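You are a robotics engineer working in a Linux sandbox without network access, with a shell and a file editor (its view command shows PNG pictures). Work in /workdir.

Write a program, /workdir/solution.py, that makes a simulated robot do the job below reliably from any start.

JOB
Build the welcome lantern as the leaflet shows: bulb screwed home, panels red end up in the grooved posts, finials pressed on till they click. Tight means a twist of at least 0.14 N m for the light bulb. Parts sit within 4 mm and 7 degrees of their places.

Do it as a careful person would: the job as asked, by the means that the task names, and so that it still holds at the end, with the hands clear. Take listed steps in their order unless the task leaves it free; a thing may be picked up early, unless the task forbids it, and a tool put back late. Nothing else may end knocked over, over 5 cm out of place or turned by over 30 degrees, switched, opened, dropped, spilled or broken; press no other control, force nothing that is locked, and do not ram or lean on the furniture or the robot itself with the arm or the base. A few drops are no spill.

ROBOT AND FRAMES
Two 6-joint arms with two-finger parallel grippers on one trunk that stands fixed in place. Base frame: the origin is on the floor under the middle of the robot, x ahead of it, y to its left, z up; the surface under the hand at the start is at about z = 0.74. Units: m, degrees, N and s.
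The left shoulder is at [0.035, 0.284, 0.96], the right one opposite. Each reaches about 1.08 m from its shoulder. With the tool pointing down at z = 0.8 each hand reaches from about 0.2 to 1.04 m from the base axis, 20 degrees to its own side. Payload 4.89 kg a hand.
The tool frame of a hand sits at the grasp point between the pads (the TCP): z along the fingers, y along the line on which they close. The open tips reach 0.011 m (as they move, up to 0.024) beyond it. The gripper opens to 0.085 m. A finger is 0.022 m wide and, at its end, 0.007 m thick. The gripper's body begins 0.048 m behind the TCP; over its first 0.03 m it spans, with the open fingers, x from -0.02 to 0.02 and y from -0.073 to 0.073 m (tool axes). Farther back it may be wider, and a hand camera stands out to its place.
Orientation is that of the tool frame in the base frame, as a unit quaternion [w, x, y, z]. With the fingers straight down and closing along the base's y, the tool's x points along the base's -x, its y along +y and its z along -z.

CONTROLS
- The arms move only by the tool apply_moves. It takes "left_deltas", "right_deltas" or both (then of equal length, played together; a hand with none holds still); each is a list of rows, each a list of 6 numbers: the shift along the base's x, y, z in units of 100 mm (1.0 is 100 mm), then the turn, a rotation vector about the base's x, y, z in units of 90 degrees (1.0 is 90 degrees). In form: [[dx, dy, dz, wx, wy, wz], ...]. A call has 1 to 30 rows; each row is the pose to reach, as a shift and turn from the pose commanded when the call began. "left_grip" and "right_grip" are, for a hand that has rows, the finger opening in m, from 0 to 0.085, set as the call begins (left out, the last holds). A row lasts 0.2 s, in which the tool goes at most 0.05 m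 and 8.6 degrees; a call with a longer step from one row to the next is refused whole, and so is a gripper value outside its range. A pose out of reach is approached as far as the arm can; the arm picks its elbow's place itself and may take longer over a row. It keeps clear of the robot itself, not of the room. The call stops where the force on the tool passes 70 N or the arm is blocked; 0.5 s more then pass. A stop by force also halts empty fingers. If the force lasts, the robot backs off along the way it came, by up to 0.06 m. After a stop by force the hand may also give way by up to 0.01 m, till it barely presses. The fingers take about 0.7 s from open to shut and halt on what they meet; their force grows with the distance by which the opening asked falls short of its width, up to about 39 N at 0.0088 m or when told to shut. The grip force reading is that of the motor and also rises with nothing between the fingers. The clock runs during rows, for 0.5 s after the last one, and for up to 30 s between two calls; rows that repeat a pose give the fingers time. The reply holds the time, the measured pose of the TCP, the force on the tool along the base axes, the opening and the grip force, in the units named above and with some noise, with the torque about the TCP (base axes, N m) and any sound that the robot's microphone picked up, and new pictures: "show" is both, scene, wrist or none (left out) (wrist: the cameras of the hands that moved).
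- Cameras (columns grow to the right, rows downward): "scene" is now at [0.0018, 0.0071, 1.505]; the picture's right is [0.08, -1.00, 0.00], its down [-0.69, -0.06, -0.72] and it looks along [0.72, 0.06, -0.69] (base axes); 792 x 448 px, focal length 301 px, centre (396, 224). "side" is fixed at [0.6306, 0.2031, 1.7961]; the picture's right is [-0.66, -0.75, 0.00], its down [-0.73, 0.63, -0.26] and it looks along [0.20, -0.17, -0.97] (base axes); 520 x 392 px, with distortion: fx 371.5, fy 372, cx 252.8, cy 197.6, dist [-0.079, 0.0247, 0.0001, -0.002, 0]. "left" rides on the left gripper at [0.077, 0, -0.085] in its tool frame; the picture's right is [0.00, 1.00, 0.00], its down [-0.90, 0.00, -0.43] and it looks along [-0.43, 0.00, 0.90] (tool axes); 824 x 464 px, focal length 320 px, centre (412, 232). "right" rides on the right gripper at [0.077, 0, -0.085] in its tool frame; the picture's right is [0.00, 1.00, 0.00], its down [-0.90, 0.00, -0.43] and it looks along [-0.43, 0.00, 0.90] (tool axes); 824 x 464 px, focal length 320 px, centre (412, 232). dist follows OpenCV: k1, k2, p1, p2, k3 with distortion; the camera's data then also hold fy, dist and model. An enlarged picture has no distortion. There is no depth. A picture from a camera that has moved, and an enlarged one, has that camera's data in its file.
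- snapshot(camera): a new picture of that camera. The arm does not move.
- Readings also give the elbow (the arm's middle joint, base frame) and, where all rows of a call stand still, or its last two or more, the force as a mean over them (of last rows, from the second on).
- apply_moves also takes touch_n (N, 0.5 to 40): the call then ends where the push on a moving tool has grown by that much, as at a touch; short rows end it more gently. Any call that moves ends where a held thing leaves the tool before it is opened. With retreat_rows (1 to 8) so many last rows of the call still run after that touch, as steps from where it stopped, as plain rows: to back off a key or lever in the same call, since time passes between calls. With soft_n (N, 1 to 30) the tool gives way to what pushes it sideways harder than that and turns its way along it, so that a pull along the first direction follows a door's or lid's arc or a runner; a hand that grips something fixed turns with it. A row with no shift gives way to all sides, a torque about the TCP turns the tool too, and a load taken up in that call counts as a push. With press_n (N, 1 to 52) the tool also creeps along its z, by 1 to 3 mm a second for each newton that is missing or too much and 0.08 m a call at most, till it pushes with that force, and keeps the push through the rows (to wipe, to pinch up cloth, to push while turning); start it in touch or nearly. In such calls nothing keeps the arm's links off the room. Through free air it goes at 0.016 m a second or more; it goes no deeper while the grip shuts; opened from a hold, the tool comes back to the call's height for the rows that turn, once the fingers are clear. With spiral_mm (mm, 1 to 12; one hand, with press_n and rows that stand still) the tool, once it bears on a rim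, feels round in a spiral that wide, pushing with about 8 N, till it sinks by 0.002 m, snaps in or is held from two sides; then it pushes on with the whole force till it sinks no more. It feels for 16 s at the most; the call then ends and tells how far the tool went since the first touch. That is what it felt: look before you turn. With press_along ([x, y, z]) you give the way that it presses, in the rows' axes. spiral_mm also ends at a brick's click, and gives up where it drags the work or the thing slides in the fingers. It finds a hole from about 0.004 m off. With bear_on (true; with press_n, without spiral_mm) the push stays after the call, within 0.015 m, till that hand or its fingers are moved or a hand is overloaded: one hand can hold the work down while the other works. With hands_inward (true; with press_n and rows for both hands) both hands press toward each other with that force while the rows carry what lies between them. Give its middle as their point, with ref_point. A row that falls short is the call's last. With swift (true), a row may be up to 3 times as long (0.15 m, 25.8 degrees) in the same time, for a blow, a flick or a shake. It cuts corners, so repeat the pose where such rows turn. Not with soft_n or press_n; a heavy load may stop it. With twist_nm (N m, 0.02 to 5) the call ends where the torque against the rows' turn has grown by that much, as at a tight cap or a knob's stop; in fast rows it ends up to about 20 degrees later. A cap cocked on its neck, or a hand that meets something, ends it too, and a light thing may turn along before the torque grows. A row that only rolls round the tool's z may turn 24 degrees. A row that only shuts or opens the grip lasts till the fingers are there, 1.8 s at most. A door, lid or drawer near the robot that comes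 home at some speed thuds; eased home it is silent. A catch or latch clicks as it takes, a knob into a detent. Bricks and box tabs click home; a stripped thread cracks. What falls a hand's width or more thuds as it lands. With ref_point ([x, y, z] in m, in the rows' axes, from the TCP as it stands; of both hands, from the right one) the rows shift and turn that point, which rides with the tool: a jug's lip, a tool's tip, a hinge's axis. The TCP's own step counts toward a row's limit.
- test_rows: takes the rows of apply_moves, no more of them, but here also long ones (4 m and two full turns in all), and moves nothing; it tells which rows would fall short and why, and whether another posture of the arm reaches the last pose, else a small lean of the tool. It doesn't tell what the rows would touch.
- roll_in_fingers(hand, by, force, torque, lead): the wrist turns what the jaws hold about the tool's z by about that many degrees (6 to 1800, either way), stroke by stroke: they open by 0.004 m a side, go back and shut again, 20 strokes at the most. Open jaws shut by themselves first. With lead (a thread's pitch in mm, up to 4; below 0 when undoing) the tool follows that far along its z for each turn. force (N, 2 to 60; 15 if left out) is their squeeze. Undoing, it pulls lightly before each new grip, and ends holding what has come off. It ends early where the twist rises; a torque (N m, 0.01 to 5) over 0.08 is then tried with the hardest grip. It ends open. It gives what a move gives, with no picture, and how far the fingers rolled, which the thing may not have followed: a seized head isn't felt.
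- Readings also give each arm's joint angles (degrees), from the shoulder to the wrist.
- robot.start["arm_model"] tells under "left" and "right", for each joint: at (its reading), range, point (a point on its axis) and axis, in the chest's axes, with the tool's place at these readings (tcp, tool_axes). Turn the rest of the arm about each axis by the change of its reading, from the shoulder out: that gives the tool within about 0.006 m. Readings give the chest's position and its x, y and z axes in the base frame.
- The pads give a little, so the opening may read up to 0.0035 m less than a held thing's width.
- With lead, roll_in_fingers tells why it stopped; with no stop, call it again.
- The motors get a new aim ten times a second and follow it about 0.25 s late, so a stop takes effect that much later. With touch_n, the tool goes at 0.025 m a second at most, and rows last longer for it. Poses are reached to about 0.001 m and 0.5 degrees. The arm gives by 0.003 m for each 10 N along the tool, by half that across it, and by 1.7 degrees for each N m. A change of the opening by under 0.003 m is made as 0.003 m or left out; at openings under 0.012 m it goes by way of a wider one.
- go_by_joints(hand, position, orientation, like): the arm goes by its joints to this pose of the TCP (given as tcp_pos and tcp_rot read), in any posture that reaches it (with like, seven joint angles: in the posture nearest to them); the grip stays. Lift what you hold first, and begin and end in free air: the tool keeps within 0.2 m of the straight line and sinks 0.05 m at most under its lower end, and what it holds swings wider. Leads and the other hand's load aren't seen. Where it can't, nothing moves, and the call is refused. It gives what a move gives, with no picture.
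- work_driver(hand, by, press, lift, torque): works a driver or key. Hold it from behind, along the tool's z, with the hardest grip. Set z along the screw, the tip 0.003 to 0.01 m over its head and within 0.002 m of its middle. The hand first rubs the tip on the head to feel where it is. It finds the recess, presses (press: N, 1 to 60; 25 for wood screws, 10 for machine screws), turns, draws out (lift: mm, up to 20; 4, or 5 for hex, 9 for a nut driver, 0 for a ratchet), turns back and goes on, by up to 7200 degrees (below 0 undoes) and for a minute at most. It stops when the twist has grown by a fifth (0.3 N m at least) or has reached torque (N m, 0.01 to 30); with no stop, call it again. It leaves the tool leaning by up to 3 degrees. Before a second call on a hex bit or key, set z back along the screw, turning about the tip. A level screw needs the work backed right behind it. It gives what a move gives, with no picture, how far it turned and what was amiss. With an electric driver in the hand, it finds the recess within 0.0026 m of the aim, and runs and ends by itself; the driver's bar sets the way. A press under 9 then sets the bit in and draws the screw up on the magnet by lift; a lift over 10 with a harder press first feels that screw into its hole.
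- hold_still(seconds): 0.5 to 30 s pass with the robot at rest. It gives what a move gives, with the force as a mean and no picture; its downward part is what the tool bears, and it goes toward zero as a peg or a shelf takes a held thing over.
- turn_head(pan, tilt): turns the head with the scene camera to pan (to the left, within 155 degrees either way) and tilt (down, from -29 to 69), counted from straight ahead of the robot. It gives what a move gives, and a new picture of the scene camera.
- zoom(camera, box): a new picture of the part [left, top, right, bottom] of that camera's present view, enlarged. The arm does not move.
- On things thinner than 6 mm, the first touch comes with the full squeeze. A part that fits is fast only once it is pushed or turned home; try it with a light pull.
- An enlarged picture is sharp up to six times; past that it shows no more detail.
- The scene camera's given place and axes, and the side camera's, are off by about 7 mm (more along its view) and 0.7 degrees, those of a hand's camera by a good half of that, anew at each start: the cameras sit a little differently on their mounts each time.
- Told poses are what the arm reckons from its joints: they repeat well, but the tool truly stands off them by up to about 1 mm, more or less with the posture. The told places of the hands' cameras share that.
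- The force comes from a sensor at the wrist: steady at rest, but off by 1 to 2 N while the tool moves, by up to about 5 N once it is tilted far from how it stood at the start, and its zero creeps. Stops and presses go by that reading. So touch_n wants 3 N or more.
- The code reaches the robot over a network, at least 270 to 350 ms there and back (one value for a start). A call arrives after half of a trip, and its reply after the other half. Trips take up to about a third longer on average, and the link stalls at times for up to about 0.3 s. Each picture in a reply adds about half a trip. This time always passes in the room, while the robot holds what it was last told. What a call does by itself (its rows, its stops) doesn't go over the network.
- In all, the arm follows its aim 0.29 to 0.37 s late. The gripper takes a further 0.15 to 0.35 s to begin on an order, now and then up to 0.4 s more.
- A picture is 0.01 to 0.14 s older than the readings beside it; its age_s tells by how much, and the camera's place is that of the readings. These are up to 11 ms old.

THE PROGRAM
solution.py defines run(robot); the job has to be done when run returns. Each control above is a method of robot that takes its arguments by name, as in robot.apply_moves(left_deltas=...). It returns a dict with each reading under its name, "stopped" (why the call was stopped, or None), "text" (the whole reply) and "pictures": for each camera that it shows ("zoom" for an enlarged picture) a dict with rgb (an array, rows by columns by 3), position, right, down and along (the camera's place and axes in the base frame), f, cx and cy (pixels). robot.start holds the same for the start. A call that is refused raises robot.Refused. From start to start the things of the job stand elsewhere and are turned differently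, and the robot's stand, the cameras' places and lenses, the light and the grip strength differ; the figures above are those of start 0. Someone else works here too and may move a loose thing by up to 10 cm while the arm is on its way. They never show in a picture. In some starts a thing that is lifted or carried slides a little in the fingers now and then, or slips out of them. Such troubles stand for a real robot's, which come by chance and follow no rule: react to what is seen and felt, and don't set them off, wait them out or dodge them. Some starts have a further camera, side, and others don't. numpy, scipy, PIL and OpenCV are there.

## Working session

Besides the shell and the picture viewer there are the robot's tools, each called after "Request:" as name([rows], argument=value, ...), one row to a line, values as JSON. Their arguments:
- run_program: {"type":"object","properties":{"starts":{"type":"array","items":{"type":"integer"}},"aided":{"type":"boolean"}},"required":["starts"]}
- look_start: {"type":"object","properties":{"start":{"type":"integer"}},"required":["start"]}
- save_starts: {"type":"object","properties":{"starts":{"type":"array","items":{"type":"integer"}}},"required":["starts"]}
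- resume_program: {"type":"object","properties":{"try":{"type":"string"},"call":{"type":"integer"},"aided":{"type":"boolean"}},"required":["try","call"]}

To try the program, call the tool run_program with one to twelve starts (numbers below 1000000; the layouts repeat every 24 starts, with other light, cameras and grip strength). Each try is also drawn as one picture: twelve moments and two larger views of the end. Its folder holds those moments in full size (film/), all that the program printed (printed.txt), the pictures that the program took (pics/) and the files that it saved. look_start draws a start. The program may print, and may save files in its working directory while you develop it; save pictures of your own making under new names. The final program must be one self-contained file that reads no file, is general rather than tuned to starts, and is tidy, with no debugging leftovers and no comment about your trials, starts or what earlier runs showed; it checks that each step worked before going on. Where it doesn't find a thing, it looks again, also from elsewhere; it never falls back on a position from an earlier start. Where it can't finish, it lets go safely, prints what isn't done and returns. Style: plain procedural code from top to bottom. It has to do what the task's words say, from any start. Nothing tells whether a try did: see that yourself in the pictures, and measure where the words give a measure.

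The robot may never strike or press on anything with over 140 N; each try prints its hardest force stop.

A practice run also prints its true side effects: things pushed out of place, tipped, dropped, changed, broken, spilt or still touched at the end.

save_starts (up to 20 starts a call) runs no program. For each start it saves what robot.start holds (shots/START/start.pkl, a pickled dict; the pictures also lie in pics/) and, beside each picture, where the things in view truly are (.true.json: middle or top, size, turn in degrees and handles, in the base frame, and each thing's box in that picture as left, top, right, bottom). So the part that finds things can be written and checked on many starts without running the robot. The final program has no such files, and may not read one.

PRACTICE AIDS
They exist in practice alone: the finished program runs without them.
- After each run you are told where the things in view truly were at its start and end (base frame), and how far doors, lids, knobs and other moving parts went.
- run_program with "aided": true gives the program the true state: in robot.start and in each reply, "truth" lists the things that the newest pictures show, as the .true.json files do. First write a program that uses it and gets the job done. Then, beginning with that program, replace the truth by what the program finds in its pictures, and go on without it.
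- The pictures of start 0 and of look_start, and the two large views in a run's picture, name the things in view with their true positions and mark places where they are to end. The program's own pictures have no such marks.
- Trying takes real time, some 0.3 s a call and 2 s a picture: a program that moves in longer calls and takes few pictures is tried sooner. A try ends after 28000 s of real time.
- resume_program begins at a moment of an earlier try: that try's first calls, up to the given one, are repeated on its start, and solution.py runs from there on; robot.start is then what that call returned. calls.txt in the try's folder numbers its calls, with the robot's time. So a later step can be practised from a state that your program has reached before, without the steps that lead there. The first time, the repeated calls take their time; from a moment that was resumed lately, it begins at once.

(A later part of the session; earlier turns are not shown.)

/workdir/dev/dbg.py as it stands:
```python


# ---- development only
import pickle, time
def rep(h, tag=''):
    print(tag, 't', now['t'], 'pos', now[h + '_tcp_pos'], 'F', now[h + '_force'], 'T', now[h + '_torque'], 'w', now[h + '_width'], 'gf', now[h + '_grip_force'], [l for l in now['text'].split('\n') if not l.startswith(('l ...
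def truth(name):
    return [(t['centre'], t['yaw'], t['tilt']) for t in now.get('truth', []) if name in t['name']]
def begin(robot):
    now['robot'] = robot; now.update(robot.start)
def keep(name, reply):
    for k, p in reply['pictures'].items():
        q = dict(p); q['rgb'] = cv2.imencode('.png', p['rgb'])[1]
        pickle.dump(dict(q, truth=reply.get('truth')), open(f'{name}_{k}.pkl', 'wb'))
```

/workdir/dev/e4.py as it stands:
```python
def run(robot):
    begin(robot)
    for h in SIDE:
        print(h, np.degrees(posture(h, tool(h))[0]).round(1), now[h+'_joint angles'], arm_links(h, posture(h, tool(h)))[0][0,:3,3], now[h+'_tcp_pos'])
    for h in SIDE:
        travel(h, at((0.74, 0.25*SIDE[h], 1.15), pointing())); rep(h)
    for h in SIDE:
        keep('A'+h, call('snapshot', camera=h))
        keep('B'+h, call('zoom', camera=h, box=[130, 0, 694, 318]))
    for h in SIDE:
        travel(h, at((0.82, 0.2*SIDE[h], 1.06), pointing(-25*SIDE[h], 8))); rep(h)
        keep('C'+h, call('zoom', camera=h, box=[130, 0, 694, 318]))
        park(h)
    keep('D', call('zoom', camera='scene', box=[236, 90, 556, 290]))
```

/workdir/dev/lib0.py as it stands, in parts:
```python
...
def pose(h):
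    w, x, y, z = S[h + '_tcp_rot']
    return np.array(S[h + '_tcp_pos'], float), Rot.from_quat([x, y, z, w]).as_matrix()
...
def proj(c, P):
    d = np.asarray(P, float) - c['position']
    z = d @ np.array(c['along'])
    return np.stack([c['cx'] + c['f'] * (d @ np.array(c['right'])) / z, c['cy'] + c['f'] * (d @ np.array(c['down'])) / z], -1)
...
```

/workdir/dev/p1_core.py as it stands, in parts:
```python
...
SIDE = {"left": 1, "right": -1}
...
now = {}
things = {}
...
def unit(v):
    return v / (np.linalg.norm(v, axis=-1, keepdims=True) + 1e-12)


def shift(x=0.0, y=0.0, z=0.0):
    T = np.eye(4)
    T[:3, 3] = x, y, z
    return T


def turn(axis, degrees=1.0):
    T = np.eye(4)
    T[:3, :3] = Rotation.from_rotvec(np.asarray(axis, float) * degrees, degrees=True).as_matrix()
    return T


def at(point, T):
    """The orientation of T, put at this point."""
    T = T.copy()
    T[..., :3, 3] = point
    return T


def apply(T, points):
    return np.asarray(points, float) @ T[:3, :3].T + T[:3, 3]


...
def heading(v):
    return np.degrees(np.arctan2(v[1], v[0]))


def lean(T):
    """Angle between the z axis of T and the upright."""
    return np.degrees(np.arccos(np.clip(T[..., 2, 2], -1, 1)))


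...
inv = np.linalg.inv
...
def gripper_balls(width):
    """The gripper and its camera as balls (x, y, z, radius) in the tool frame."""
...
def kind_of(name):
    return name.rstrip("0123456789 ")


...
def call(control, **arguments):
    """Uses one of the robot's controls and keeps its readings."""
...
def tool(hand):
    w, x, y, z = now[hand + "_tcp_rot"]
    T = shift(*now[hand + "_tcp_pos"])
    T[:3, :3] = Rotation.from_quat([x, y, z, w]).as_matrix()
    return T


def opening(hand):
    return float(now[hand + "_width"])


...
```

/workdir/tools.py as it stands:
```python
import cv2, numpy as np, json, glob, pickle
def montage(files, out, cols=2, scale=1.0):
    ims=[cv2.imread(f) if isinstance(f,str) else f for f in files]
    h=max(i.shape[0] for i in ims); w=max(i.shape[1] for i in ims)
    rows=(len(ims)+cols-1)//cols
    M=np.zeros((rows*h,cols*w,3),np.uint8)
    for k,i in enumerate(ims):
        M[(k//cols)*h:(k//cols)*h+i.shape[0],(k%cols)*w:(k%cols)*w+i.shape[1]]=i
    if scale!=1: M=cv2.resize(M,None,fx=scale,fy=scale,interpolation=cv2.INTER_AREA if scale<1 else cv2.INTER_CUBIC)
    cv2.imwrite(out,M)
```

Request:
run_program(starts=[24,25,26,27,28,29], aided=true)

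```text
start 24: the program ran to its end; ended at 22 s after 13 calls; force stops 0; side effects: none; picture: runs/006_start24/film.png
truly, at the start (base frame, m): lantern base middle [0.751, -0.001, 0.768], turned -118.0 degrees; brass ring middle [0.634, -0.237, 0.747], turned -141.0 degrees; grooved post middle [0.871, 0.448, 0.828], turned -89.0 degrees; silk panel middle [0.863, -0.199, 0.809], turned -2.0 degrees; grooved post middle [0.872, 0.398, 0.828], turned 1.0 degrees; silk panel middle [0.861, -0.249, 0.809], turned -2.0 degrees; grooved post middle [0.873, 0.348, 0.828], turned -89.0 degrees; silk panel middle [0.859, -0.298, 0.809], turned -2.0 degrees; grooved post middle [0.874, 0.298, 0.828], turned 91.0 degrees; silk panel middle [0.857, -0.343, 0.809], turned -2.0 degrees; top frame middle [0.695, 0.281, 0.758], turned -96.0 degrees; light bulb middle [0.933, 0.158, 0.756], turned 88.0 degrees; brass finial middle [0.726, 0.149, 0.749], turned -85.0 degrees; brass finial middle [1.037, 0.008, 0.749], turned 134.0 degrees; brass finial middle [0.651, -0.135, 0.749], turned -126.0 degrees; brass finial middle [0.64, -0.329, 0.749], turned -75.0 degrees
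truly, at the end (base frame, m): lantern base middle [0.751, -0.001, 0.768], turned -118.0 degrees; brass ring middle [0.634, -0.237, 0.747], turned -141.0 degrees; grooved post middle [0.871, 0.448, 0.828], turned -89.0 degrees; silk panel middle [0.863, -0.199, 0.809], turned -2.0 degrees; grooved post middle [0.872, 0.398, 0.828], turned 1.0 degrees; silk panel middle [0.861, -0.249, 0.809], turned -2.0 degrees; grooved post middle [0.873, 0.348, 0.828], turned -89.0 degrees; silk panel middle [0.859, -0.298, 0.809], turned -2.0 degrees; grooved post middle [0.874, 0.298, 0.828], turned 91.0 degrees; silk panel middle [0.857, -0.343, 0.809], turned -2.0 degrees; top frame middle [0.695, 0.281, 0.758], turned -96.0 degrees; light bulb middle [0.933, 0.158, 0.756], turned 88.0 degrees; brass finial middle [0.726, 0.149, 0.749], turned -85.0 degrees; brass finial middle [1.037, 0.008, 0.749], turned 134.0 degrees; brass finial middle [0.651, -0.135, 0.749], turned -126.0 degrees; brass finial middle [0.64, -0.329, 0.749], turned -75.0 degrees
left [-5.7 24.6 19.5  0.1 -0.   5.7] [5.7, 6.1, 0.0, 95.9, 101.9, 90.0, 5.7] [0.5723 0.234  1.0587] [0.5723, 0.234, 1.0587]
right [-3.2 21.9 20.1 -0.   0.   3.2] [-3.2, -0.3, 0.0, 101.1, 100.8, 90.0, -3.2] [ 0.5498 -0.3132  1.0696] [0.5498, -0.3132, 1.0696]
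 t 2.7 pos [0.7399, 0.2502, 1.15] F [-0.4, -0.3, -0.6] T [0.03, -0.06, 0.0] w 0.0853 gf 0.1 []
 t 5.7 pos [0.7397, -0.2499, 1.1493] F [-0.1, -0.2, -0.7] T [0.04, -0.01, -0.01] w 0.0853 gf 0.1 []
 t 9.8 pos [0.8196, 0.1994, 1.0601] F [-0.5, 0.4, 0.4] T [-0.07, -0.05, -0.01] w 0.0853 gf 0.1 []
 t 16.8 pos [0.8206, -0.1995, 1.0601] F [-0.4, -0.3, -0.1] T [0.05, -0.06, -0.01] w 0.0853 gf 0.1 []

start 25: the program ran to its end; ended at 22 s after 13 calls; force stops 0; side effects: none; picture: runs/006_start25/film.png
truly, at the start (base frame, m): lantern base middle [0.868, 0.058, 0.768], turned -9.0 degrees; brass ring middle [0.676, 0.11, 0.747], turned 85.0 degrees; grooved post middle [0.952, 0.393, 0.828], turned -114.0 degrees; silk panel middle [0.894, -0.173, 0.809], turned 9.0 degrees; grooved post middle [0.932, 0.347, 0.828], turned -24.0 degrees; silk panel middle [0.902, -0.223, 0.809], turned 9.0 degrees; grooved post middle [0.912, 0.301, 0.828], turned -114.0 degrees; silk panel middle [0.909, -0.272, 0.809], turned 9.0 degrees; grooved post middle [0.891, 0.255, 0.828], turned 66.0 degrees; silk panel middle [0.916, -0.316, 0.809], turned 9.0 degrees; top frame middle [0.713, 0.255, 0.758], turned -84.0 degrees; light bulb middle [0.718, -0.021, 0.756], turned -147.0 degrees; brass finial middle [0.758, -0.218, 0.749], turned -74.0 degrees; brass finial middle [0.611, -0.099, 0.749], turned 18.0 degrees; brass finial middle [0.616, -0.236, 0.752], turned -110.0 degrees; brass finial middle [0.778, -0.279, 0.749], turned 76.0 degrees
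truly, at the end (base frame, m): lantern base middle [0.868, 0.058, 0.768], turned -9.0 degrees; brass ring middle [0.676, 0.11, 0.747], turned 85.0 degrees; grooved post middle [0.952, 0.393, 0.828], turned -114.0 degrees; silk panel middle [0.894, -0.173, 0.809], turned 9.0 degrees; grooved post middle [0.932, 0.347, 0.828], turned -24.0 degrees; silk panel middle [0.902, -0.223, 0.809], turned 9.0 degrees; grooved post middle [0.912, 0.301, 0.828], turned -114.0 degrees; silk panel middle [0.909, -0.272, 0.809], turned 9.0 degrees; grooved post middle [0.891, 0.255, 0.828], turned 66.0 degrees; silk panel middle [0.916, -0.316, 0.809], turned 9.0 degrees; top frame middle [0.713, 0.255, 0.758], turned -84.0 degrees; light bulb middle [0.718, -0.021, 0.756], turned -147.0 degrees; brass finial middle [0.758, -0.218, 0.749], turned -74.0 degrees; brass finial middle [0.611, -0.099, 0.749], turned 18.0 degrees; brass finial middle [0.616, -0.236, 0.752], turned -110.0 degrees; brass finial middle [0.778, -0.279, 0.749], turned 76.0 degrees
left [-12.9  28.7  18.6  -0.    0.   12.9] [12.9, 16.1, 0.0, 86.1, 102.2, 90.0, 12.9] [0.6159 0.1551 1.0435] [0.6159, 0.1551, 1.0435]
right [-12.1  25.6  19.3  -0.    0.   12. ] [-12.1, 8.7, 0.0, 93.7, 102.4, 90.0, -12.0] [ 0.6235 -0.4037  1.0542] [0.6235, -0.4037, 1.0542]
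 t 2.6 pos [0.7398, 0.2497, 1.15] F [-0.1, -0.2, 0.0] T [0.02, -0.02, -0.02] w 0.0853 gf 0.0 []
 t 5.6 pos [0.74, -0.2497, 1.1497] F [0.1, 0.3, 0.9] T [-0.06, 0.02, 0.0] w 0.0853 gf 0.0 []
 t 9.8 pos [0.8201, 0.1998, 1.0594] F [-0.4, -0.1, -0.4] T [0.0, -0.07, 0.0] w 0.0853 gf 0.1 []
 t 16.8 pos [0.8199, -0.2003, 1.0602] F [0.6, 0.4, 0.1] T [-0.08, 0.09, 0.0] w 0.0853 gf 0.0 []

start 26: the program ran to its end; ended at 23 s after 13 calls; force stops 0; side effects: none; picture: runs/006_start26/film.png
truly, at the start (base frame, m): lantern base middle [0.849, 0.062, 0.768], turned -171.0 degrees; brass ring middle [0.825, 0.29, 0.747], turned 91.0 degrees; grooved post middle [0.926, 0.452, 0.828], turned -93.0 degrees; silk panel middle [0.853, -0.148, 0.809], turned 1.0 degrees; grooved post middle [0.923, 0.402, 0.828], turned -3.0 degrees; silk panel middle [0.855, -0.198, 0.809], turned 1.0 degrees; grooved post middle [0.921, 0.352, 0.828], turned -93.0 degrees; silk panel middle [0.856, -0.248, 0.809], turned 1.0 degrees; grooved post middle [0.918, 0.302, 0.828], turned 87.0 degrees; silk panel middle [0.857, -0.293, 0.809], turned 1.0 degrees; top frame middle [0.703, 0.362, 0.758], turned -87.0 degrees; light bulb middle [0.755, 0.238, 0.756], turned 44.0 degrees; brass finial middle [0.789, -0.076, 0.749], turned 0.0 degrees; brass finial middle [0.97, -0.059, 0.749], turned 3.0 degrees; brass finial middle [0.667, -0.207, 0.752], turned -73.0 degrees; brass finial middle [0.752, -0.222, 0.749], turned 58.0 degrees
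truly, at the end (base frame, m): lantern base middle [0.849, 0.062, 0.768], turned -171.0 degrees; brass ring middle [0.825, 0.29, 0.747], turned 91.0 degrees; grooved post middle [0.926, 0.452, 0.828], turned -93.0 degrees; silk panel middle [0.853, -0.148, 0.809], turned 1.0 degrees; grooved post middle [0.923, 0.402, 0.828], turned -3.0 degrees; silk panel middle [0.855, -0.198, 0.809], turned 1.0 degrees; grooved post middle [0.921, 0.352, 0.828], turned -93.0 degrees; silk panel middle [0.856, -0.248, 0.809], turned 1.0 degrees; grooved post middle [0.918, 0.302, 0.828], turned 87.0 degrees; silk panel middle [0.857, -0.293, 0.809], turned 1.0 degrees; top frame middle [0.703, 0.362, 0.758], turned -87.0 degrees; light bulb middle [0.755, 0.238, 0.756], turned 44.0 degrees; brass finial middle [0.789, -0.076, 0.749], turned 0.0 degrees; brass finial middle [0.97, -0.059, 0.749], turned 3.0 degrees; brass finial middle [0.667, -0.207, 0.752], turned -73.0 degrees; brass finial middle [0.752, -0.222, 0.749], turned 58.0 degrees
left [-11.3  23.1  20.9  -0.    0.   11.3] [11.3, 2.1, 0.0, 96.7, 98.9, 90.0, 11.2] [0.5273 0.1899 1.0822] [0.5273, 0.1899, 1.0822]
right [ 2.6 19.5 21.5 -0.  -0.  -2.6] [2.6, -6.7, 0.0, 103.5, 96.9, 90.0, 2.6] [ 0.4931 -0.2662  1.0932] [0.4931, -0.2662, 1.0932]
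 t 2.9 pos [0.7397, 0.25, 1.1497] F [-0.4, -0.2, -0.3] T [0.01, -0.07, 0.01] w 0.0853 gf 0.0 []
 t 6.1 pos [0.7397, -0.2498, 1.1494] F [-0.4, 0.1, 0.1] T [-0.03, -0.06, 0.01] w 0.0853 gf 0.0 []
 t 10.5 pos [0.8198, 0.1999, 1.0605] F [0.0, 0.4, -0.4] T [-0.07, 0.02, 0.0] w 0.0853 gf 0.0 []
 t 17.6 pos [0.8209, -0.2, 1.0603] F [0.5, 0.1, 0.1] T [-0.03, 0.08, 0.0] w 0.0853 gf 0.0 []

start 27: the program ran to its end; ended at 22 s after 13 calls; force stops 0; side effects: none; picture: runs/006_start27/film.png
truly, at the start (base frame, m): lantern base middle [0.839, 0.019, 0.768], turned 170.0 degrees; brass ring middle [0.706, -0.079, 0.747], turned -104.0 degrees; grooved post middle [0.878, 0.36, 0.828], turned -87.0 degrees; silk panel middle [0.93, -0.25, 0.809], turned 8.0 degrees; grooved post middle [0.881, 0.31, 0.828], turned 3.0 degrees; silk panel middle [0.937, -0.299, 0.809], turned 8.0 degrees; grooved post middle [0.884, 0.26, 0.828], turned -87.0 degrees; silk panel middle [0.944, -0.349, 0.809], turned 8.0 degrees; grooved post middle [0.886, 0.211, 0.828], turned 93.0 degrees; silk panel middle [0.95, -0.393, 0.809], turned 8.0 degrees; top frame middle [0.724, 0.235, 0.758], turned -104.0 degrees; light bulb middle [0.966, 0.157, 0.756], turned -159.0 degrees; brass finial middle [0.868, -0.123, 0.749], turned 61.0 degrees; brass finial middle [0.998, -0.129, 0.749], turned 3.0 degrees; brass finial middle [0.696, -0.213, 0.752], turned -90.0 degrees; brass finial middle [0.67, -0.395, 0.749], turned -37.0 degrees
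truly, at the end (base frame, m): lantern base middle [0.839, 0.019, 0.768], turned 170.0 degrees; brass ring middle [0.706, -0.079, 0.747], turned -104.0 degrees; grooved post middle [0.878, 0.36, 0.828], turned -87.0 degrees; silk panel middle [0.93, -0.25, 0.809], turned 8.0 degrees; grooved post middle [0.881, 0.31, 0.828], turned 3.0 degrees; silk panel middle [0.937, -0.299, 0.809], turned 8.0 degrees; grooved post middle [0.884, 0.26, 0.828], turned -87.0 degrees; silk panel middle [0.944, -0.349, 0.809], turned 8.0 degrees; grooved post middle [0.886, 0.211, 0.828], turned 93.0 degrees; silk panel middle [0.95, -0.393, 0.809], turned 8.0 degrees; top frame middle [0.724, 0.235, 0.758], turned -104.0 degrees; light bulb middle [0.966, 0.157, 0.756], turned -159.0 degrees; brass finial middle [0.868, -0.123, 0.749], turned 61.0 degrees; brass finial middle [0.998, -0.129, 0.749], turned 3.0 degrees; brass finial middle [0.696, -0.213, 0.752], turned -90.0 degrees; brass finial middle [0.67, -0.395, 0.749], turned -37.0 degrees
left [-17.8  28.2  18.6  -0.1   0.   17.7] [17.8, 15.0, 0.0, 87.7, 102.7, 90.0, 17.7] [0.5835 0.1115 1.0424] [0.5835, 0.1115, 1.0424]
right [-15.4  22.8  18.5  -0.    0.   15.4] [-15.4, 2.5, 0.0, 102.4, 105.0, 90.0, -15.4] [ 0.5751 -0.4228  1.0412] [0.5751, -0.4228, 1.0412]
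 t 2.8 pos [0.7397, 0.25, 1.1504] F [-0.4, 0.4, 0.4] T [-0.08, -0.05, 0.0] w 0.0851 gf 0.0 []
 t 5.9 pos [0.7402, -0.2497, 1.15] F [0.1, -0.7, -0.2] T [0.09, 0.02, 0.0] w 0.0851 gf 0.1 []
 t 10.2 pos [0.8204, 0.1995, 1.0595] F [-0.7, -0.7, 1.4] T [0.1, -0.08, 0.04] w 0.0851 gf 0.0 []
 t 17.1 pos [0.8202, -0.1996, 1.0602] F [-0.4, 0.1, -0.7] T [-0.03, -0.05, 0.0] w 0.0851 gf 0.1 []

start 28: the program ran to its end; ended at 24 s after 13 calls; force stops 0; side effects: none; picture: runs/006_start28/film.png
truly, at the start (base frame, m): lantern base middle [0.814, -0.089, 0.768], turned -73.0 degrees; brass ring middle [0.677, -0.294, 0.747], turned 33.0 degrees; grooved post middle [0.862, 0.286, 0.828], turned -90.0 degrees; silk panel middle [0.943, -0.307, 0.809], turned -22.0 degrees; grooved post middle [0.862, 0.236, 0.828], turned 0.0 degrees; silk panel middle [0.924, -0.354, 0.809], turned -22.0 degrees; grooved post middle [0.862, 0.186, 0.828], turned -90.0 degrees; silk panel middle [0.905, -0.4, 0.809], turned -22.0 degrees; grooved post middle [0.862, 0.136, 0.828], turned 90.0 degrees; silk panel middle [0.888, -0.441, 0.809], turned -22.0 degrees; top frame middle [0.672, 0.142, 0.758], turned -95.0 degrees; light bulb middle [0.981, 0.132, 0.756], turned -16.0 degrees; brass finial middle [0.745, -0.231, 0.749], turned -61.0 degrees; brass finial middle [0.666, -0.068, 0.749], turned -42.0 degrees; brass finial middle [0.69, -0.236, 0.752], turned -91.0 degrees; brass finial middle [0.632, -0.448, 0.749], turned 174.0 degrees
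truly, at the end (base frame, m): lantern base middle [0.814, -0.089, 0.768], turned -73.0 degrees; brass ring middle [0.677, -0.294, 0.747], turned 33.0 degrees; grooved post middle [0.862, 0.286, 0.828], turned -90.0 degrees; silk panel middle [0.943, -0.307, 0.809], turned -22.0 degrees; grooved post middle [0.862, 0.236, 0.828], turned 0.0 degrees; silk panel middle [0.924, -0.354, 0.809], turned -22.0 degrees; grooved post middle [0.862, 0.186, 0.828], turned -90.0 degrees; silk panel middle [0.905, -0.4, 0.809], turned -22.0 degrees; grooved post middle [0.862, 0.136, 0.828], turned 90.0 degrees; silk panel middle [0.888, -0.441, 0.809], turned -22.0 degrees; top frame middle [0.672, 0.142, 0.758], turned -95.0 degrees; light bulb middle [0.981, 0.132, 0.756], turned -16.0 degrees; brass finial middle [0.745, -0.231, 0.749], turned -61.0 degrees; brass finial middle [0.666, -0.068, 0.749], turned -42.0 degrees; brass finial middle [0.69, -0.236, 0.752], turned -91.0 degrees; brass finial middle [0.632, -0.448, 0.749], turned 174.0 degrees
left [-25.5  29.6  19.1  -0.    0.   25.5] [25.5, 18.0, 0.0, 82.6, 100.5, 90.0, 25.4] [0.5591 0.034  1.0505] [0.5591, 0.034, 1.0505]
right [-20.1  19.4  21.4  -0.    0.   20.2] [-20.1, -6.9, 0.0, 103.9, 97.0, 90.0, -20.2] [ 0.5176 -0.4448  1.092 ] [0.5176, -0.4448, 1.092]
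 t 3.3 pos [0.7396, 0.2502, 1.1498] F [-1.0, -0.1, 0.3] T [0.01, -0.14, -0.02] w 0.0851 gf 0.1 []
 t 6.9 pos [0.7392, -0.2495, 1.15] F [-0.4, -0.2, -0.1] T [0.02, -0.05, -0.02] w 0.0851 gf 0.0 []
 t 11.5 pos [0.8198, 0.1991, 1.0599] F [-0.7, -0.2, -0.4] T [0.02, -0.09, 0.0] w 0.0851 gf 0.1 []
 t 18.6 pos [0.8198, -0.1997, 1.0597] F [-0.5, -0.2, 0.6] T [0.01, -0.06, -0.01] w 0.0851 gf 0.1 []

start 29: the program ran to its end; ended at 23 s after 13 calls; force stops 0; side effects: none; picture: runs/006_start29/film.png
truly, at the start (base frame, m): lantern base middle [0.718, 0.118, 0.768], turned -84.0 degrees; brass ring middle [0.607, 0.375, 0.747], turned 5.0 degrees; grooved post middle [0.904, 0.436, 0.828], turned -84.0 degrees; silk panel middle [0.889, -0.069, 0.809], turned -12.0 degrees; grooved post middle [0.91, 0.386, 0.828], turned 6.0 degrees; silk panel middle [0.878, -0.118, 0.809], turned -12.0 degrees; grooved post middle [0.915, 0.336, 0.828], turned -84.0 degrees; silk panel middle [0.868, -0.167, 0.809], turned -12.0 degrees; grooved post middle [0.92, 0.286, 0.828], turned 96.0 degrees; silk panel middle [0.858, -0.21, 0.809], turned -12.0 degrees; top frame middle [0.759, 0.327, 0.758], turned -76.0 degrees; light bulb middle [0.889, 0.059, 0.756], turned -43.0 degrees; brass finial middle [0.904, 0.162, 0.749], turned -101.0 degrees; brass finial middle [0.99, 0.132, 0.749], turned -75.0 degrees; brass finial middle [0.674, -0.041, 0.749], turned 157.0 degrees; brass finial middle [0.783, -0.32, 0.749], turned -10.0 degrees
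truly, at the end (base frame, m): lantern base middle [0.718, 0.118, 0.768], turned -84.0 degrees; brass ring middle [0.607, 0.375, 0.747], turned 5.0 degrees; grooved post middle [0.904, 0.436, 0.828], turned -84.0 degrees; silk panel middle [0.889, -0.069, 0.809], turned -12.0 degrees; grooved post middle [0.91, 0.386, 0.828], turned 6.0 degrees; silk panel middle [0.878, -0.118, 0.809], turned -12.0 degrees; grooved post middle [0.915, 0.336, 0.828], turned -84.0 degrees; silk panel middle [0.868, -0.167, 0.809], turned -12.0 degrees; grooved post middle [0.92, 0.286, 0.828], turned 96.0 degrees; silk panel middle [0.858, -0.21, 0.809], turned -12.0 degrees; top frame middle [0.759, 0.327, 0.758], turned -76.0 degrees; light bulb middle [0.889, 0.059, 0.756], turned -43.0 degrees; brass finial middle [0.904, 0.162, 0.749], turned -101.0 degrees; brass finial middle [0.99, 0.132, 0.749], turned -75.0 degrees; brass finial middle [0.674, -0.041, 0.749], turned 157.0 degrees; brass finial middle [0.783, -0.32, 0.749], turned -10.0 degrees
left [-11.1  23.1  17.   -0.    0.   11.1] [11.1, 4.2, 0.0, 104.6, 108.9, 90.0, 11.1] [0.5271 0.1916 1.0153] [0.5271, 0.1916, 1.0153]
right [ 14.   24.3  17.9  -0.   -0.  -14. ] [13.9, 6.4, 0.0, 99.8, 106.3, 90.0, 13.9] [ 0.5361 -0.1635  1.0305] [0.5361, -0.1635, 1.0305]
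 t 3.1 pos [0.7396, 0.2502, 1.1502] F [-0.4, -0.1, 0.1] T [0.0, -0.08, 0.01] w 0.0853 gf 0.0 []
 t 6.3 pos [0.7396, -0.2502, 1.1495] F [0.4, -0.8, 0.1] T [0.1, 0.08, -0.01] w 0.0853 gf 0.0 []
 t 10.6 pos [0.8202, 0.2005, 1.0597] F [0.3, 0.7, 0.6] T [-0.11, 0.07, 0.0] w 0.0853 gf 0.1 []
 t 17.7 pos [0.8209, -0.1997, 1.0603] F [-0.8, -0.6, 0.8] T [0.07, -0.09, 0.0] w 0.0853 gf 0.3 []
```

```bash
cd /workdir; ls runs
```

```text
002_start0
003_start0
004_start0
005_start0
006_start24
006_start25
006_start26
006_start27
006_start28
006_start29
```

```bash
cd /workdir; python3 - <<'EOF'
s=open('dev/dbg.py').read()
s=s.replace("def rep(h, tag=''):\n    print(","def log(*a):\n    with open('log.txt', 'a') as f: print(*a, file=f)\ndef rep(h, tag=''):\n    log(")
open('dev/dbg.py','w').write(s)
s=open('dev/e4.py').read().replace('print(','log(')
open('dev/e4.py','w').write(s)
EOF
cat dev/p1_core.py dev/dbg.py dev/e4.py > solution.py
python3 -c "
from tools import *
L=lambda s,n: cv2.imdecode(pickle.load(open(f'runs/006_start{s}/{n}.pkl','rb'))['rgb'],1)[...,::-1]
montage([L(24,'Aleft_left'),L(27,'Aright_right'),L(25,'Bleft_zoom'),L(26,'Bright_zoom'),L(27,'Cleft_zoom'),L(28,'Cleft_zoom'),L(29,'Bright_zoom'),L(28,'D_zoom')],'pics/a.png',scale=0.85)
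"
```

```text
(no output)
```

View /workdir/pics/a.png

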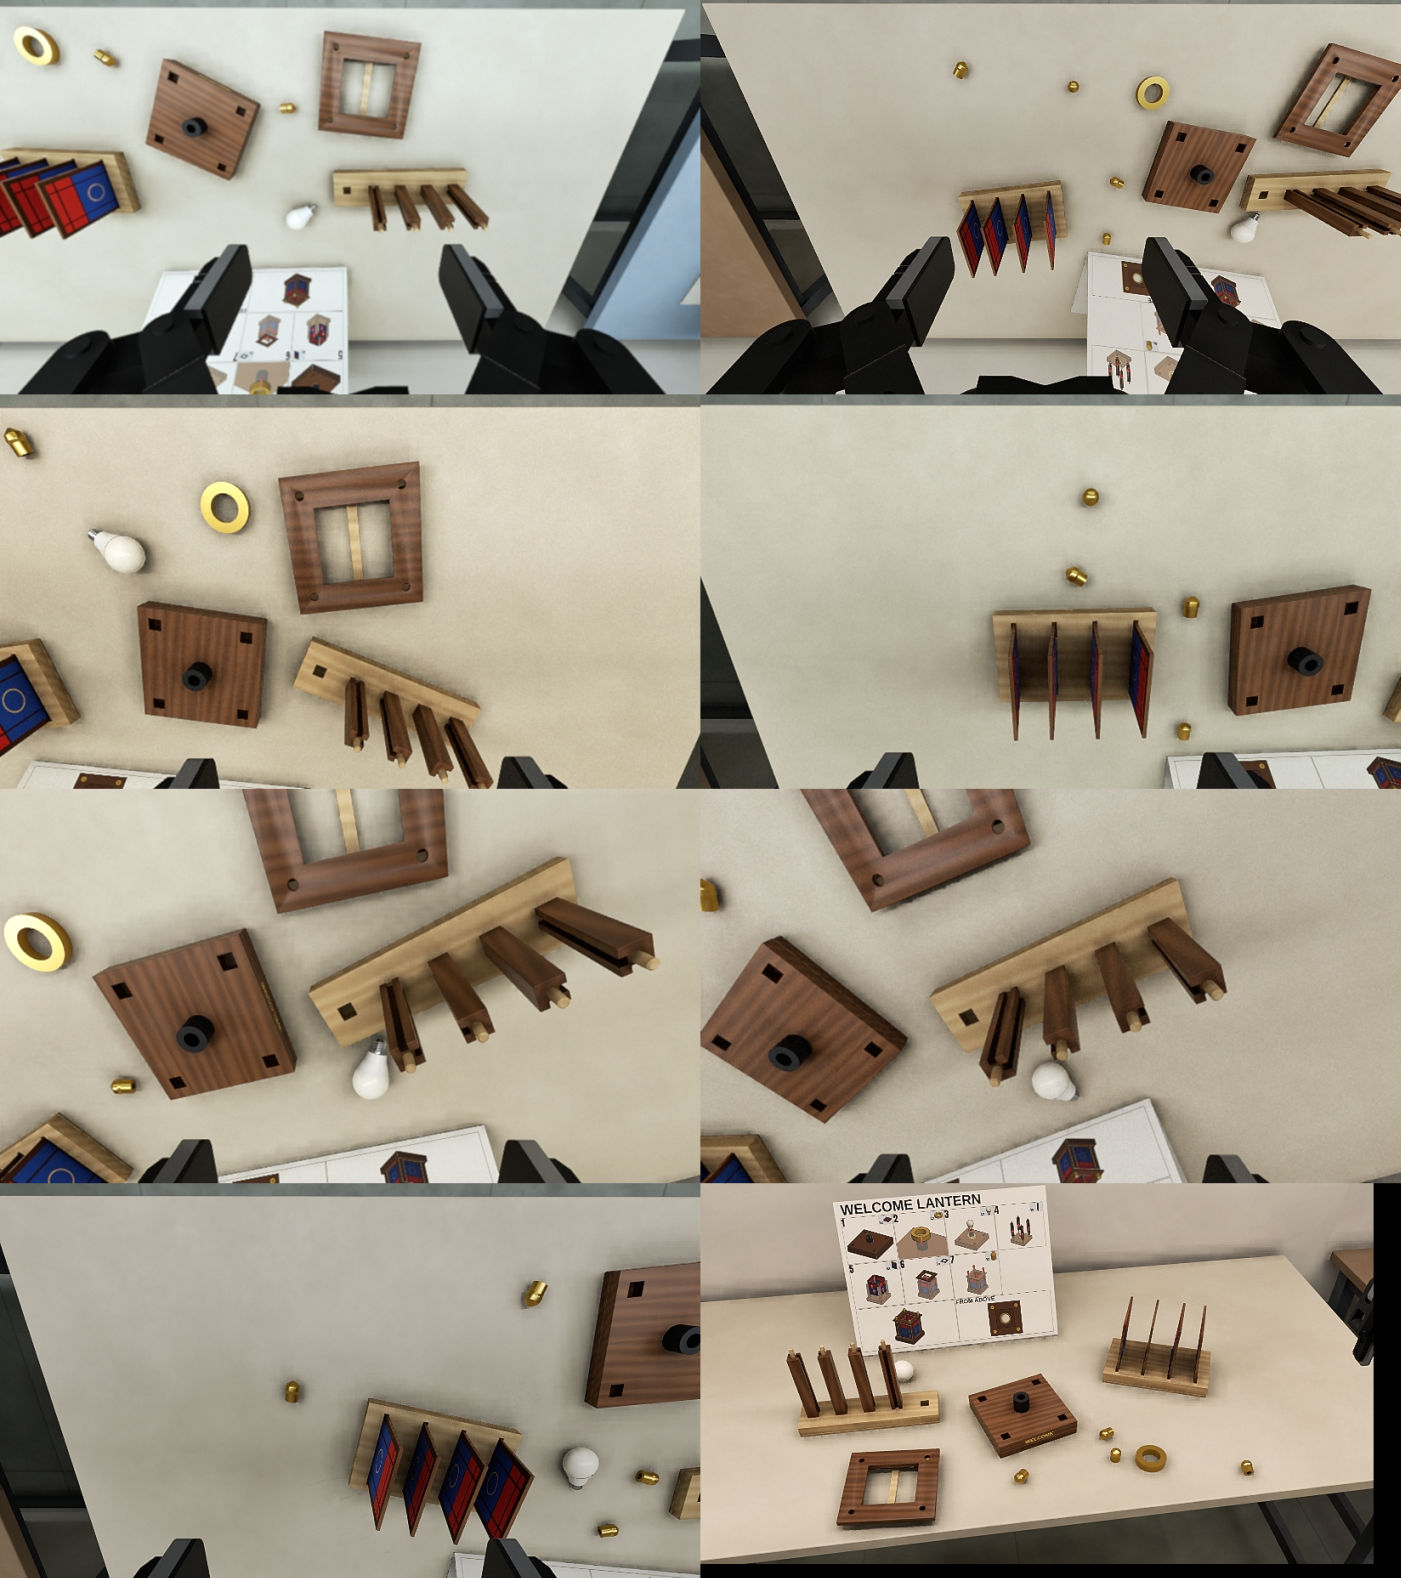

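```bash
cd /workdir; cat > dev/p2_vision.py <<'EOF'


# ---------------------------------------------------------------- the parts' shapes

def circle(radius, z, x=0.0, y=0.0, n=24):
    angles = np.arange(n) * 2 * np.pi / n
    return np.c_[x + radius * np.cos(angles), y + radius * np.sin(angles), np.full(n, z)]


def oblong(a, b, z, x=0.0, y=0.0):
    return np.array([(x + a, y + b, z), (x - a, y + b, z), (x - a, y - b, z), (x + a, y - b, z)])


def grooved(z):
    corners = [(-10, -10), (10, -10), (10, -3), (5, -3), (5, 3), (10, 3),
               (10, 10), (3, 10), (3, 5), (-3, 5), (-3, 10), (-10, 10)]
    return np.array([(x, y, z) for x, y in corners])


def lathe(profile):
    return [circle(radius, z) for z, radius in profile]


def shape(solids, rims=()):
    """Faces and edges of solids (stacks of outlines, bottom first) and of flat rims, all given in mm.

    An edge is its two ends and the normals of the two faces that meet in it.
    """
    faces, normals, edges = [], [], []
    for outlines in solids:
        V = np.array([outlines[0] * Z] + list(outlines) + [outlines[-1] * Z]) / 1000
        W = np.roll(V, -1, 1)
        N = unit(np.cross(W[1:] - V[:-1], V[1:] - W[:-1]))
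        N[0], N[-1] = -Z, Z
        faces.append(np.stack([V[:-1], W[:-1], W[1:], V[1:]], 2).reshape(-1, 4, 3))
        normals.append(N.reshape(-1, 3))
        edges.append(np.stack([V[1:-1], W[1:-1], N[:-1], N[1:]], 2).reshape(-1, 4, 3))
        edges.append(np.stack([V[1:-2], V[2:-1], np.roll(N, 1, 1)[1:-1], N[1:-1]], 2).reshape(-1, 4, 3))
    for outline, normal in rims:
        n = np.tile(normal, (len(outline), 1))
        edges.append(np.stack([outline / 1000, np.roll(outline, -1, 0) / 1000, n, 0 * n], 1))
    return {"faces": np.vstack(faces), "normals": np.vstack(normals), "edges": np.vstack(edges)}


CORNERS = [(55, 55), (-55, 55), (-55, -55), (55, -55)]
GLOBE = [(20.5 * np.sin(a), 20.5 * np.cos(a)) for a in np.radians(np.arange(-30, 90, 14))]
SHAPES = {
    "base": shape([[oblong(75, 75, -30), oblong(75, 75, 0)], lathe([(0, 14.5), (26, 14.5)])],
                  [(oblong(7.25, 7.25, 0, x, y), Z) for x, y in CORNERS]),
    "ring": shape([lathe([(0, 26), (14, 26)])], [(circle(15.5, 14), Z)]),
    "bulb": shape([lathe([(-49.5, 4), (-47, 6.7), (-33.5, 6.9)]),
                   lathe([(-33.5, 10.3), (-25.5, 11.7), (-11.2, 18)] + GLOBE)]),
    "post": shape([[oblong(7, 7, -144), oblong(7, 7, -130)], [grooved(-130), grooved(0)],
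                   lathe([(0, 3.6), (16, 3.6), (17.5, 2.4)])]),
    "panel": shape([[oblong(49, 2, -128), oblong(49, 2, 0)]]),
    "frame": shape([[oblong(75, 75, -8), oblong(75, 75, 0)]],
                   [(oblong(42, 42, 0), Z)] + [(circle(4.7, 0, x, y, 8), Z) for x, y in CORNERS]),
    "finial": shape([lathe([(0, 9), (11, 9), (14.5, 10.2), (20.5, 9.2), (26, 1.7)])]),
}


# ---------------------------------------------------------------- pictures

HAND_CAMERA = at((0.077, 0, -0.085), turn(Y, -25.47) @ turn(Z, 90))
mount_error = {hand: np.eye(4) for hand in SIDE}


def view_of(hand, picture):
    axes = np.array([picture["right"], picture["down"], picture["along"]], float).T
    told = shift(*picture["position"])
    told[:3, :3] = Rotation.from_matrix(axes).as_matrix()
    rgb = np.asarray(picture["rgb"], np.float32)
    return {"hand": hand, "told": told, "pose": told @ mount_error[hand], "f": picture["f"],
            "centre": np.array([picture["cx"], picture["cy"]], float), "size": np.array(rgb.shape[1::-1]),
            "rgb": rgb, "tone": np.sqrt(cv2.GaussianBlur(rgb, (0, 0), 0.8)),
            "tool": tool(hand), "opening": opening(hand)}


def project(view, points):
    local = (points - view["pose"][:3, 3]) @ view["pose"][:3, :3]
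    return view["centre"] + view["f"] * local[..., :2] / np.maximum(local[..., 2:], 0.01)


def onto_level(view, pixels, z):
    """Where the rays through these pixels meet the level z."""
    pixels = np.asarray(pixels, float)
    rays = np.concatenate([(pixels - view["centre"]) / view["f"], np.ones(pixels.shape[:-1] + (1,))], -1)
    rays = rays @ view["pose"][:3, :3].T
    return view["pose"][:3, 3] + rays * (z - view["pose"][2, 3]) / np.minimum(rays[..., 2:], -0.05)


def take_picture(hand, points=None, margin=0.015):
    """A picture of the hand's camera: whole, or enlarged to these points and a margin round them."""
    if points is None:
        return view_of(hand, call("snapshot", camera=hand)["pictures"][hand])
    size = np.array([824, 464])
    camera = {"pose": tool(hand) @ HAND_CAMERA @ mount_error[hand], "f": 320.4, "centre": size / 2}
    pixels = project(camera, np.vstack([points + margin * d for d in np.vstack([np.eye(3), -np.eye(3)])]))
    low, high = np.clip(pixels.min(0), 0, size), np.clip(pixels.max(0), 0, size)
    half = size / 2 * np.clip(((high - low) / size).max(), 1 / 5, 0.98)
    middle = np.clip((low + high) / 2, half, size - half)
    box = [float(v) for v in np.r_[middle - half, middle + half]]
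    return view_of(hand, call("zoom", camera=hand, box=box)["pictures"]["zoom"])


def sample(image, pixels):
    pixels = (np.asarray(pixels) - 0.5).astype(np.float32)
    return cv2.remap(image, pixels[..., 0], pixels[..., 1], cv2.INTER_LINEAR, borderMode=cv2.BORDER_REPLICATE)


def behind_gripper(view, points):
    balls = gripper_balls(view["opening"])[:-7]
    eye = view["pose"][:3, 3]
    centres = apply(view["tool"], balls[:, :3]) - eye
    along = unit(points - eye) @ centres.T
    near = (centres ** 2).sum(1) - along ** 2 < (balls[:, 3] + 0.0012) ** 2
    return (near & (along < np.linalg.norm(points - eye, axis=1)[:, None])).any(1)


def behind_part(view, points, name, T):
    model = SHAPES[kind_of(name)]
    faces, normals = apply(T, model["faces"]), model["normals"] @ T[:3, :3].T
    front = ((view["pose"][:3, 3] - faces[:, 0]) * normals).sum(1) > 0
    faces, normals = faces[front], normals[front]
    corners = project(view, faces)
    sides = np.roll(corners, -1, 1) - corners
    offsets = project(view, points)[:, None, None] - corners
    inside = (sides[..., 0] * offsets[..., 1] - sides[..., 1] * offsets[..., 0] <= 0).all(2)
    return (inside & (points @ normals.T - (faces[:, 0] * normals).sum(1) < -0.0008)).any(1)


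def outline(view, name, T, count=220):
    """Points on the part's visible edges and the edges' directions, in the part's own frame."""
    a, b, n1, n2 = SHAPES[kind_of(name)]["edges"].transpose(1, 0, 2)
    eye = apply(inv(T), view["pose"][:3, 3]) - (a + b) / 2
    front1, front2 = (eye * n1).sum(1) > 0, (eye * n2).sum(1) > 0
    crease = ((n1 * n2).sum(1) < 0.3) & (kind_of(name) not in ("finial", "bulb"))
    shown = (front1 != front2) | (crease & front1)
    a, b = a[shown], b[shown]
    ends = np.cumsum(np.linalg.norm(project(view, apply(T, a)) - project(view, apply(T, b)), axis=1) ** 0.85)
    marks = (np.arange(count) + 0.5) / count * ends[-1]
    k = np.searchsorted(ends, marks)
    part = (ends[k] - marks) / np.diff(ends, prepend=0)[k]
    points = a[k] + (b - a)[k] * (0.04 + 0.92 * part[:, None])
    world = apply(T, points)
    pixels = project(view, world)
    seen = ((pixels > 3) & (pixels < view["size"] - 3)).all(1) & ~behind_gripper(view, world)
    seen &= ~behind_part(view, world, name, T)
    for other, U in things.items():
        if other != name and kind_of(other) in ("base", "bulb", "post", "panel") and name not in view.get("holds", ()):
            if np.linalg.norm(np.cross(U[:3, 3] - T[:3, 3], unit(view["pose"][:3, 3] - T[:3, 3]))) < 0.2:
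                seen &= ~behind_part(view, world, other, U)
    return points[seen], unit(b - a)[k][seen]


def across(view, T, points, directions):
    """Pixels of outline points and the picture's directions across the outline there."""
    pixels = project(view, apply(T, points))
    along = unit(project(view, apply(T, points + 1e-4 * directions)) - pixels)
    return pixels, along[:, ::-1] * [-1, 1]


# ---------------------------------------------------------------- fitting shapes to pictures

def contrast_image(view, name):
    """The channels in which the part's outline is sought, scaled so that a clear edge rises by 1 a pixel."""
    kind = kind_of(name)
    if kind == "finial":
        tone = view["tone"] + 1
        return (14 * np.clip(np.log(tone[..., 1] / tone[..., 2]), -0.1, 0.3))[..., None] * np.ones(3, np.float32)
    return view["tone"] * (8 if kind == "bulb" else 3)


def nearest_edges(image, pixels, normals, radius):
    """The strongest edge across the outline near each pixel, and its strength."""
    steps = np.arange(-radius - 1, radius + 2)
    line = pixels[:, None] + normals[:, None] * steps[:, None]
    along = (normals[:, ::-1] * [-1, 1])[:, None]
    profile = sum(sample(image, line + along * k) for k in (-3, -1.5, 0, 1.5, 3)) / 5
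    slope = np.linalg.norm(np.gradient(profile, axis=1), axis=2)
    peaks = (slope[:, 1:-1] >= slope[:, :-2]) & (slope[:, 1:-1] >= slope[:, 2:])
    k = np.argmax(peaks * (np.sqrt(slope) * np.exp(-0.5 * (steps / radius) ** 2))[:, 1:-1], 1) + 1
    rows = np.arange(len(k))
    before, peak, after = slope[rows, k - 1], slope[rows, k], slope[rows, k + 1]
    offset = steps[k] + np.clip(0.5 * (before - after) / np.minimum(before - 2 * peak + after, -1e-6), -1, 1)
    return pixels + normals * offset[:, None], peak * peaks.any(1)


def nudge(values):
    return at(values[:3], turn(values[3:6]))


def adjust(name, views, posed, spread, radii):
    """Finds the values that lay the part's outline on the edges in the pictures.

    posed(values) gives the part's pose and the views for them; spread tells how far each value may stray.
    Returns the values and the share of the outline that lies on an edge.
    """
    spread = np.array(spread, float)
    free = np.diag(spread)[spread > 0]
    images = [contrast_image(view, name) for view in views]
    x, share = np.zeros(len(free)), 0.0
    for radius in radii:
        T, cameras = posed(x @ free)
        found = []
        for k, camera in enumerate(cameras):
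            points, directions = outline(camera, name, T)
            if len(points) > 10:
                pixels, normals = across(camera, T, points, directions)
                found.append((k, points, normals) + nearest_edges(images[k], pixels, normals, radius))
        if not found:
            return x @ free, 0.0
        clear = np.clip(np.concatenate([f[4] for f in found]) * 2.5 - 0.5, 0, 1)

        def misses(x):
            T, cameras = posed(x @ free)
            return np.concatenate([((project(cameras[k], apply(T, points)) - edges) * normals).sum(1)
                                   for k, points, normals, edges, _ in found])

        for _ in range(3):
            e = misses(x)
            J = np.stack([(misses(x + d) - e) / 1e-4 for d in 1e-4 * np.eye(len(x))], 1)
            weights = clear / (1 + (e / max(0.6, radius / 4)) ** 2) ** 1.5
            x = x - np.linalg.solve(J.T @ (J * weights[:, None]) + 4 * np.eye(len(x)), J.T @ (weights * e) + 4 * x)
        share = np.mean(clear * np.exp(-0.5 * (misses(x) / 1.3) ** 2))
    return x @ free, share


def refine(name, T, views, axes, spread, radii=(7, 4, 3, 3)):
    """Fits a part's pose, which may shift along and turn about the given axes by about spread."""
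    F = at(T[:3, 3], axes)
    rest = inv(F) @ T
    values, share = adjust(name, views, lambda v: (F @ nudge(v) @ rest, views), spread, radii)
    return F @ nudge(values) @ rest, share


def edge_maps(view, name):
    """For eight directions, at a third of the picture's size, how clearly an edge runs across them."""
    key = ("edge maps", kind_of(name))
    if key not in view:
        image = cv2.GaussianBlur(contrast_image(view, name), (0, 0), 1.0)
        gy, gx = np.gradient(image, axis=(0, 1))
        xx, xy, yy = [cv2.GaussianBlur(p.sum(2), (0, 0), 1.8)[1::3, 1::3] for p in (gx * gx, gx * gy, gy * gy)]
        angles = 2 * np.pi * np.arange(8)[:, None, None] / 8
        aligned = ((xx - yy) * np.cos(angles) + 2 * xy * np.sin(angles)) / (xx + yy + 0.03)
        view[key] = (np.maximum(aligned, 0) ** 2 * np.tanh(2.5 * np.sqrt(xx + yy))).astype(np.float32)
    return view[key]


def slide_to_match(name, T, view, plane, span):
    """Slides the part's outline over the picture, by up to span along two directions; returns the best pose."""
    points, directions = outline(view, name, T, 130)
    if len(points) < 15:
        return T, 0.0
    pixels, normals = across(view, T, points, directions)
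    motion = np.stack([(project(view, apply(T, points) + 1e-3 * d) - pixels) * 1e3 for d in plane], 2)
    counts = np.clip(span * np.linalg.norm(motion, axis=1).mean(0) / 3, 1, 22).astype(int)
    shifts = np.stack(np.meshgrid(*[np.linspace(-span, span, 2 * n + 1) for n in counts])).reshape(2, -1)
    maps = edge_maps(view, name)
    u, v = ((pixels[..., None] + motion @ shifts) / 3).astype(int).transpose(1, 0, 2)
    inside = (u >= 0) & (u < maps.shape[2]) & (v >= 0) & (v < maps.shape[1])
    bins = np.round(np.arctan2(normals[:, 1], normals[:, 0]) / np.pi * 8).astype(int) % 8
    scores = (maps[bins[:, None], v * inside, u * inside] * inside).mean(0)
    return shift(*(shifts[:, scores.argmax()] @ plane)) @ T, scores.max()


def best_fit(name, guesses, views, axes, spread, plane, span, tries=3):
    """Of several guessed poses, the one that fits the pictures best, refined; and how well it fits."""
    matches = sorted((slide_to_match(name, T, views[0], np.array(plane), span) for T in guesses), key=lambda m: -m[1])
    return max((refine(name, T, views, axes, spread) for T, _ in matches[:tries]), key=lambda fit: fit[1])
EOF
cat >> dev/dbg.py <<'EOF'
def overlay(view, items):
    im = np.clip(view['rgb'][..., ::-1], 0, 255).astype(np.uint8).copy()
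    for name, T in items:
        pts, _ = outline(view, name, T)
        for u in project(view, apply(T, pts)):
            cv2.circle(im, tuple(int(a) for a in np.round((u - 0.5) * 16)), 18, (0, 255, 0), -1, cv2.LINE_AA, 4)
    return im
def fmt(T):
    return '(%.4f %.4f %.4f) yaw %.1f lean %.1f toward %.0f' % (*T[:3, 3], heading(T[:3, 0]), lean(T), heading(T[:3, 2]))
EOF
cat > dev/off.py <<'EOF'
import sys, json, glob, os; sys.path.insert(0,'/workdir')
from tools import montage
for _f in sorted(glob.glob('/workdir/dev/p[0-9]_*.py'))+['/workdir/dev/dbg.py']:
    exec(compile(open(_f).read(), _f, 'exec'))
def fake(hand, p, width=0.085):
    axes = np.array([p["right"], p["down"], p["along"]], float).T
    C = shift(*p['position']); C[:3,:3]=Rotation.from_matrix(axes).as_matrix()
    T = C @ inv(HAND_CAMERA); q = Rotation.from_matrix(T[:3,:3]).as_quat()
    now[hand+'_tcp_pos']=T[:3,3]; now[hand+'_tcp_rot']=[q[3],*q[:3]]; now[hand+'_width']=width
    return view_of(hand, p)
def loadpng(hand, f, width=0.085):
    p=json.load(open(f[:-4]+'.json')); p['rgb']=cv2.imread(f)[...,::-1].copy(); return fake(hand,p,width)
def loadpkl(hand, f, width=0.085):
    p=pickle.load(open(f,'rb'))
    if p['rgb'].ndim<3: p['rgb']=cv2.imdecode(p['rgb'],1)
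    v=fake(hand,p,p.get('opening',width)); v['truth']=p.get('truth'); return v
EOF
cat > dev/t1.py <<'EOF'
from off import *
for h,f in (('left','k0l'),('right','k0r')):
    k=np.load(f+'.npy'); mount_error[h]=nudge(np.r_[k[:3],-np.degrees(k[3:])])
R='/workdir/runs/'
ims=[]
FL=(.01,.01,0,0,0,10); I=np.eye(4)
def go(name,guesses,v,spread=FL,span=0.012,axes=I,plane=(X,Y)):
    t=time.time(); T,s=best_fit(name,guesses,[v],axes,spread,plane,span); print(name,fmt(T),round(s,2),round(time.time()-t,2)); ims.append(overlay(v,[(name,T)])); return T
go('base',[at((.755,.004,.77),turn(Z,a)) for a in range(0,90,6)],loadpkl('right',R+'004_start0/base1_zoom.pkl'))
go('frame',[at((.69,.285,.762),turn(Z,a)) for a in range(0,90,6)],loadpkl('left',R+'005_start0/frame0_zoom.pkl'))
go('ring',[at((.63,-.23,.74),I)],loadpng('right',R+'003_start0/pics/028_zoom.png'))
go('finial',[at((.654,-.137,.7495),turn(Z,a)@turn(Y,84))@shift(0,0,-.013) for a in range(0,360,15)]+[shift(.654,-.137,.74)],loadpng('right',R+'003_start0/pics/025_zoom.png'),span=.008)
go('bulb',[at((.935,.15,.7605),turn(Z,a)@turn(Y,72)) for a in range(0,360,10)],loadpkl('left',R+'005_start0/bulb0_zoom.pkl'))
go('post',[at((.87,.295,.892),turn(Z,a)) for a in range(0,360,15)],loadpkl('left',R+'005_start0/post1_zoom.pkl'))
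go('panel',[at((.86,-.295,.873),turn(Z,a)@turn(X,b)) for a in range(-10,10,3) for b in (-2,2)],loadpng('right',R+'003_start0/pics/030_right.png'),spread=(.01,.01,0,2,0,5))
v=loadpng('left',R+'005_start0/pics/047_left.png',0.02)
T=go('post',[at((.803,.25,.962),turn(Z,90)@turn(X,a)) for a in range(-6,7,2)],v,spread=(.01,0.0005,.01,0.3,5,0.3),plane=(X,Z))
montage(ims,'/workdir/pics/a.png',scale=0.8)
EOF
cd dev; python3 t1.py
```

```text
base (0.7513 -0.0006 0.7700) yaw 62.2 lean 0.0 toward 0 0.96 0.08
frame (0.6947 0.2806 0.7620) yaw 83.6 lean 0.0 toward 0 0.91 0.06
ring (0.6337 -0.2371 0.7400) yaw -0.6 lean 0.0 toward 0 0.74 0.04
finial (0.6444 -0.1453 0.7481) yaw 60.1 lean 84.0 toward 60 0.2 0.18
bulb (0.9395 0.1460 0.7605) yaw -58.7 lean 72.0 toward -59 0.72 0.22
post (0.8735 0.2982 0.8920) yaw 1.7 lean 0.0 toward 0 0.79 0.14
panel (0.8591 -0.3011 0.8730) yaw -2.4 lean 2.3 toward -92 0.88 0.06
post (0.8028 0.2499 0.9565) yaw 90.0 lean 0.9 toward 9 0.92 0.08
```

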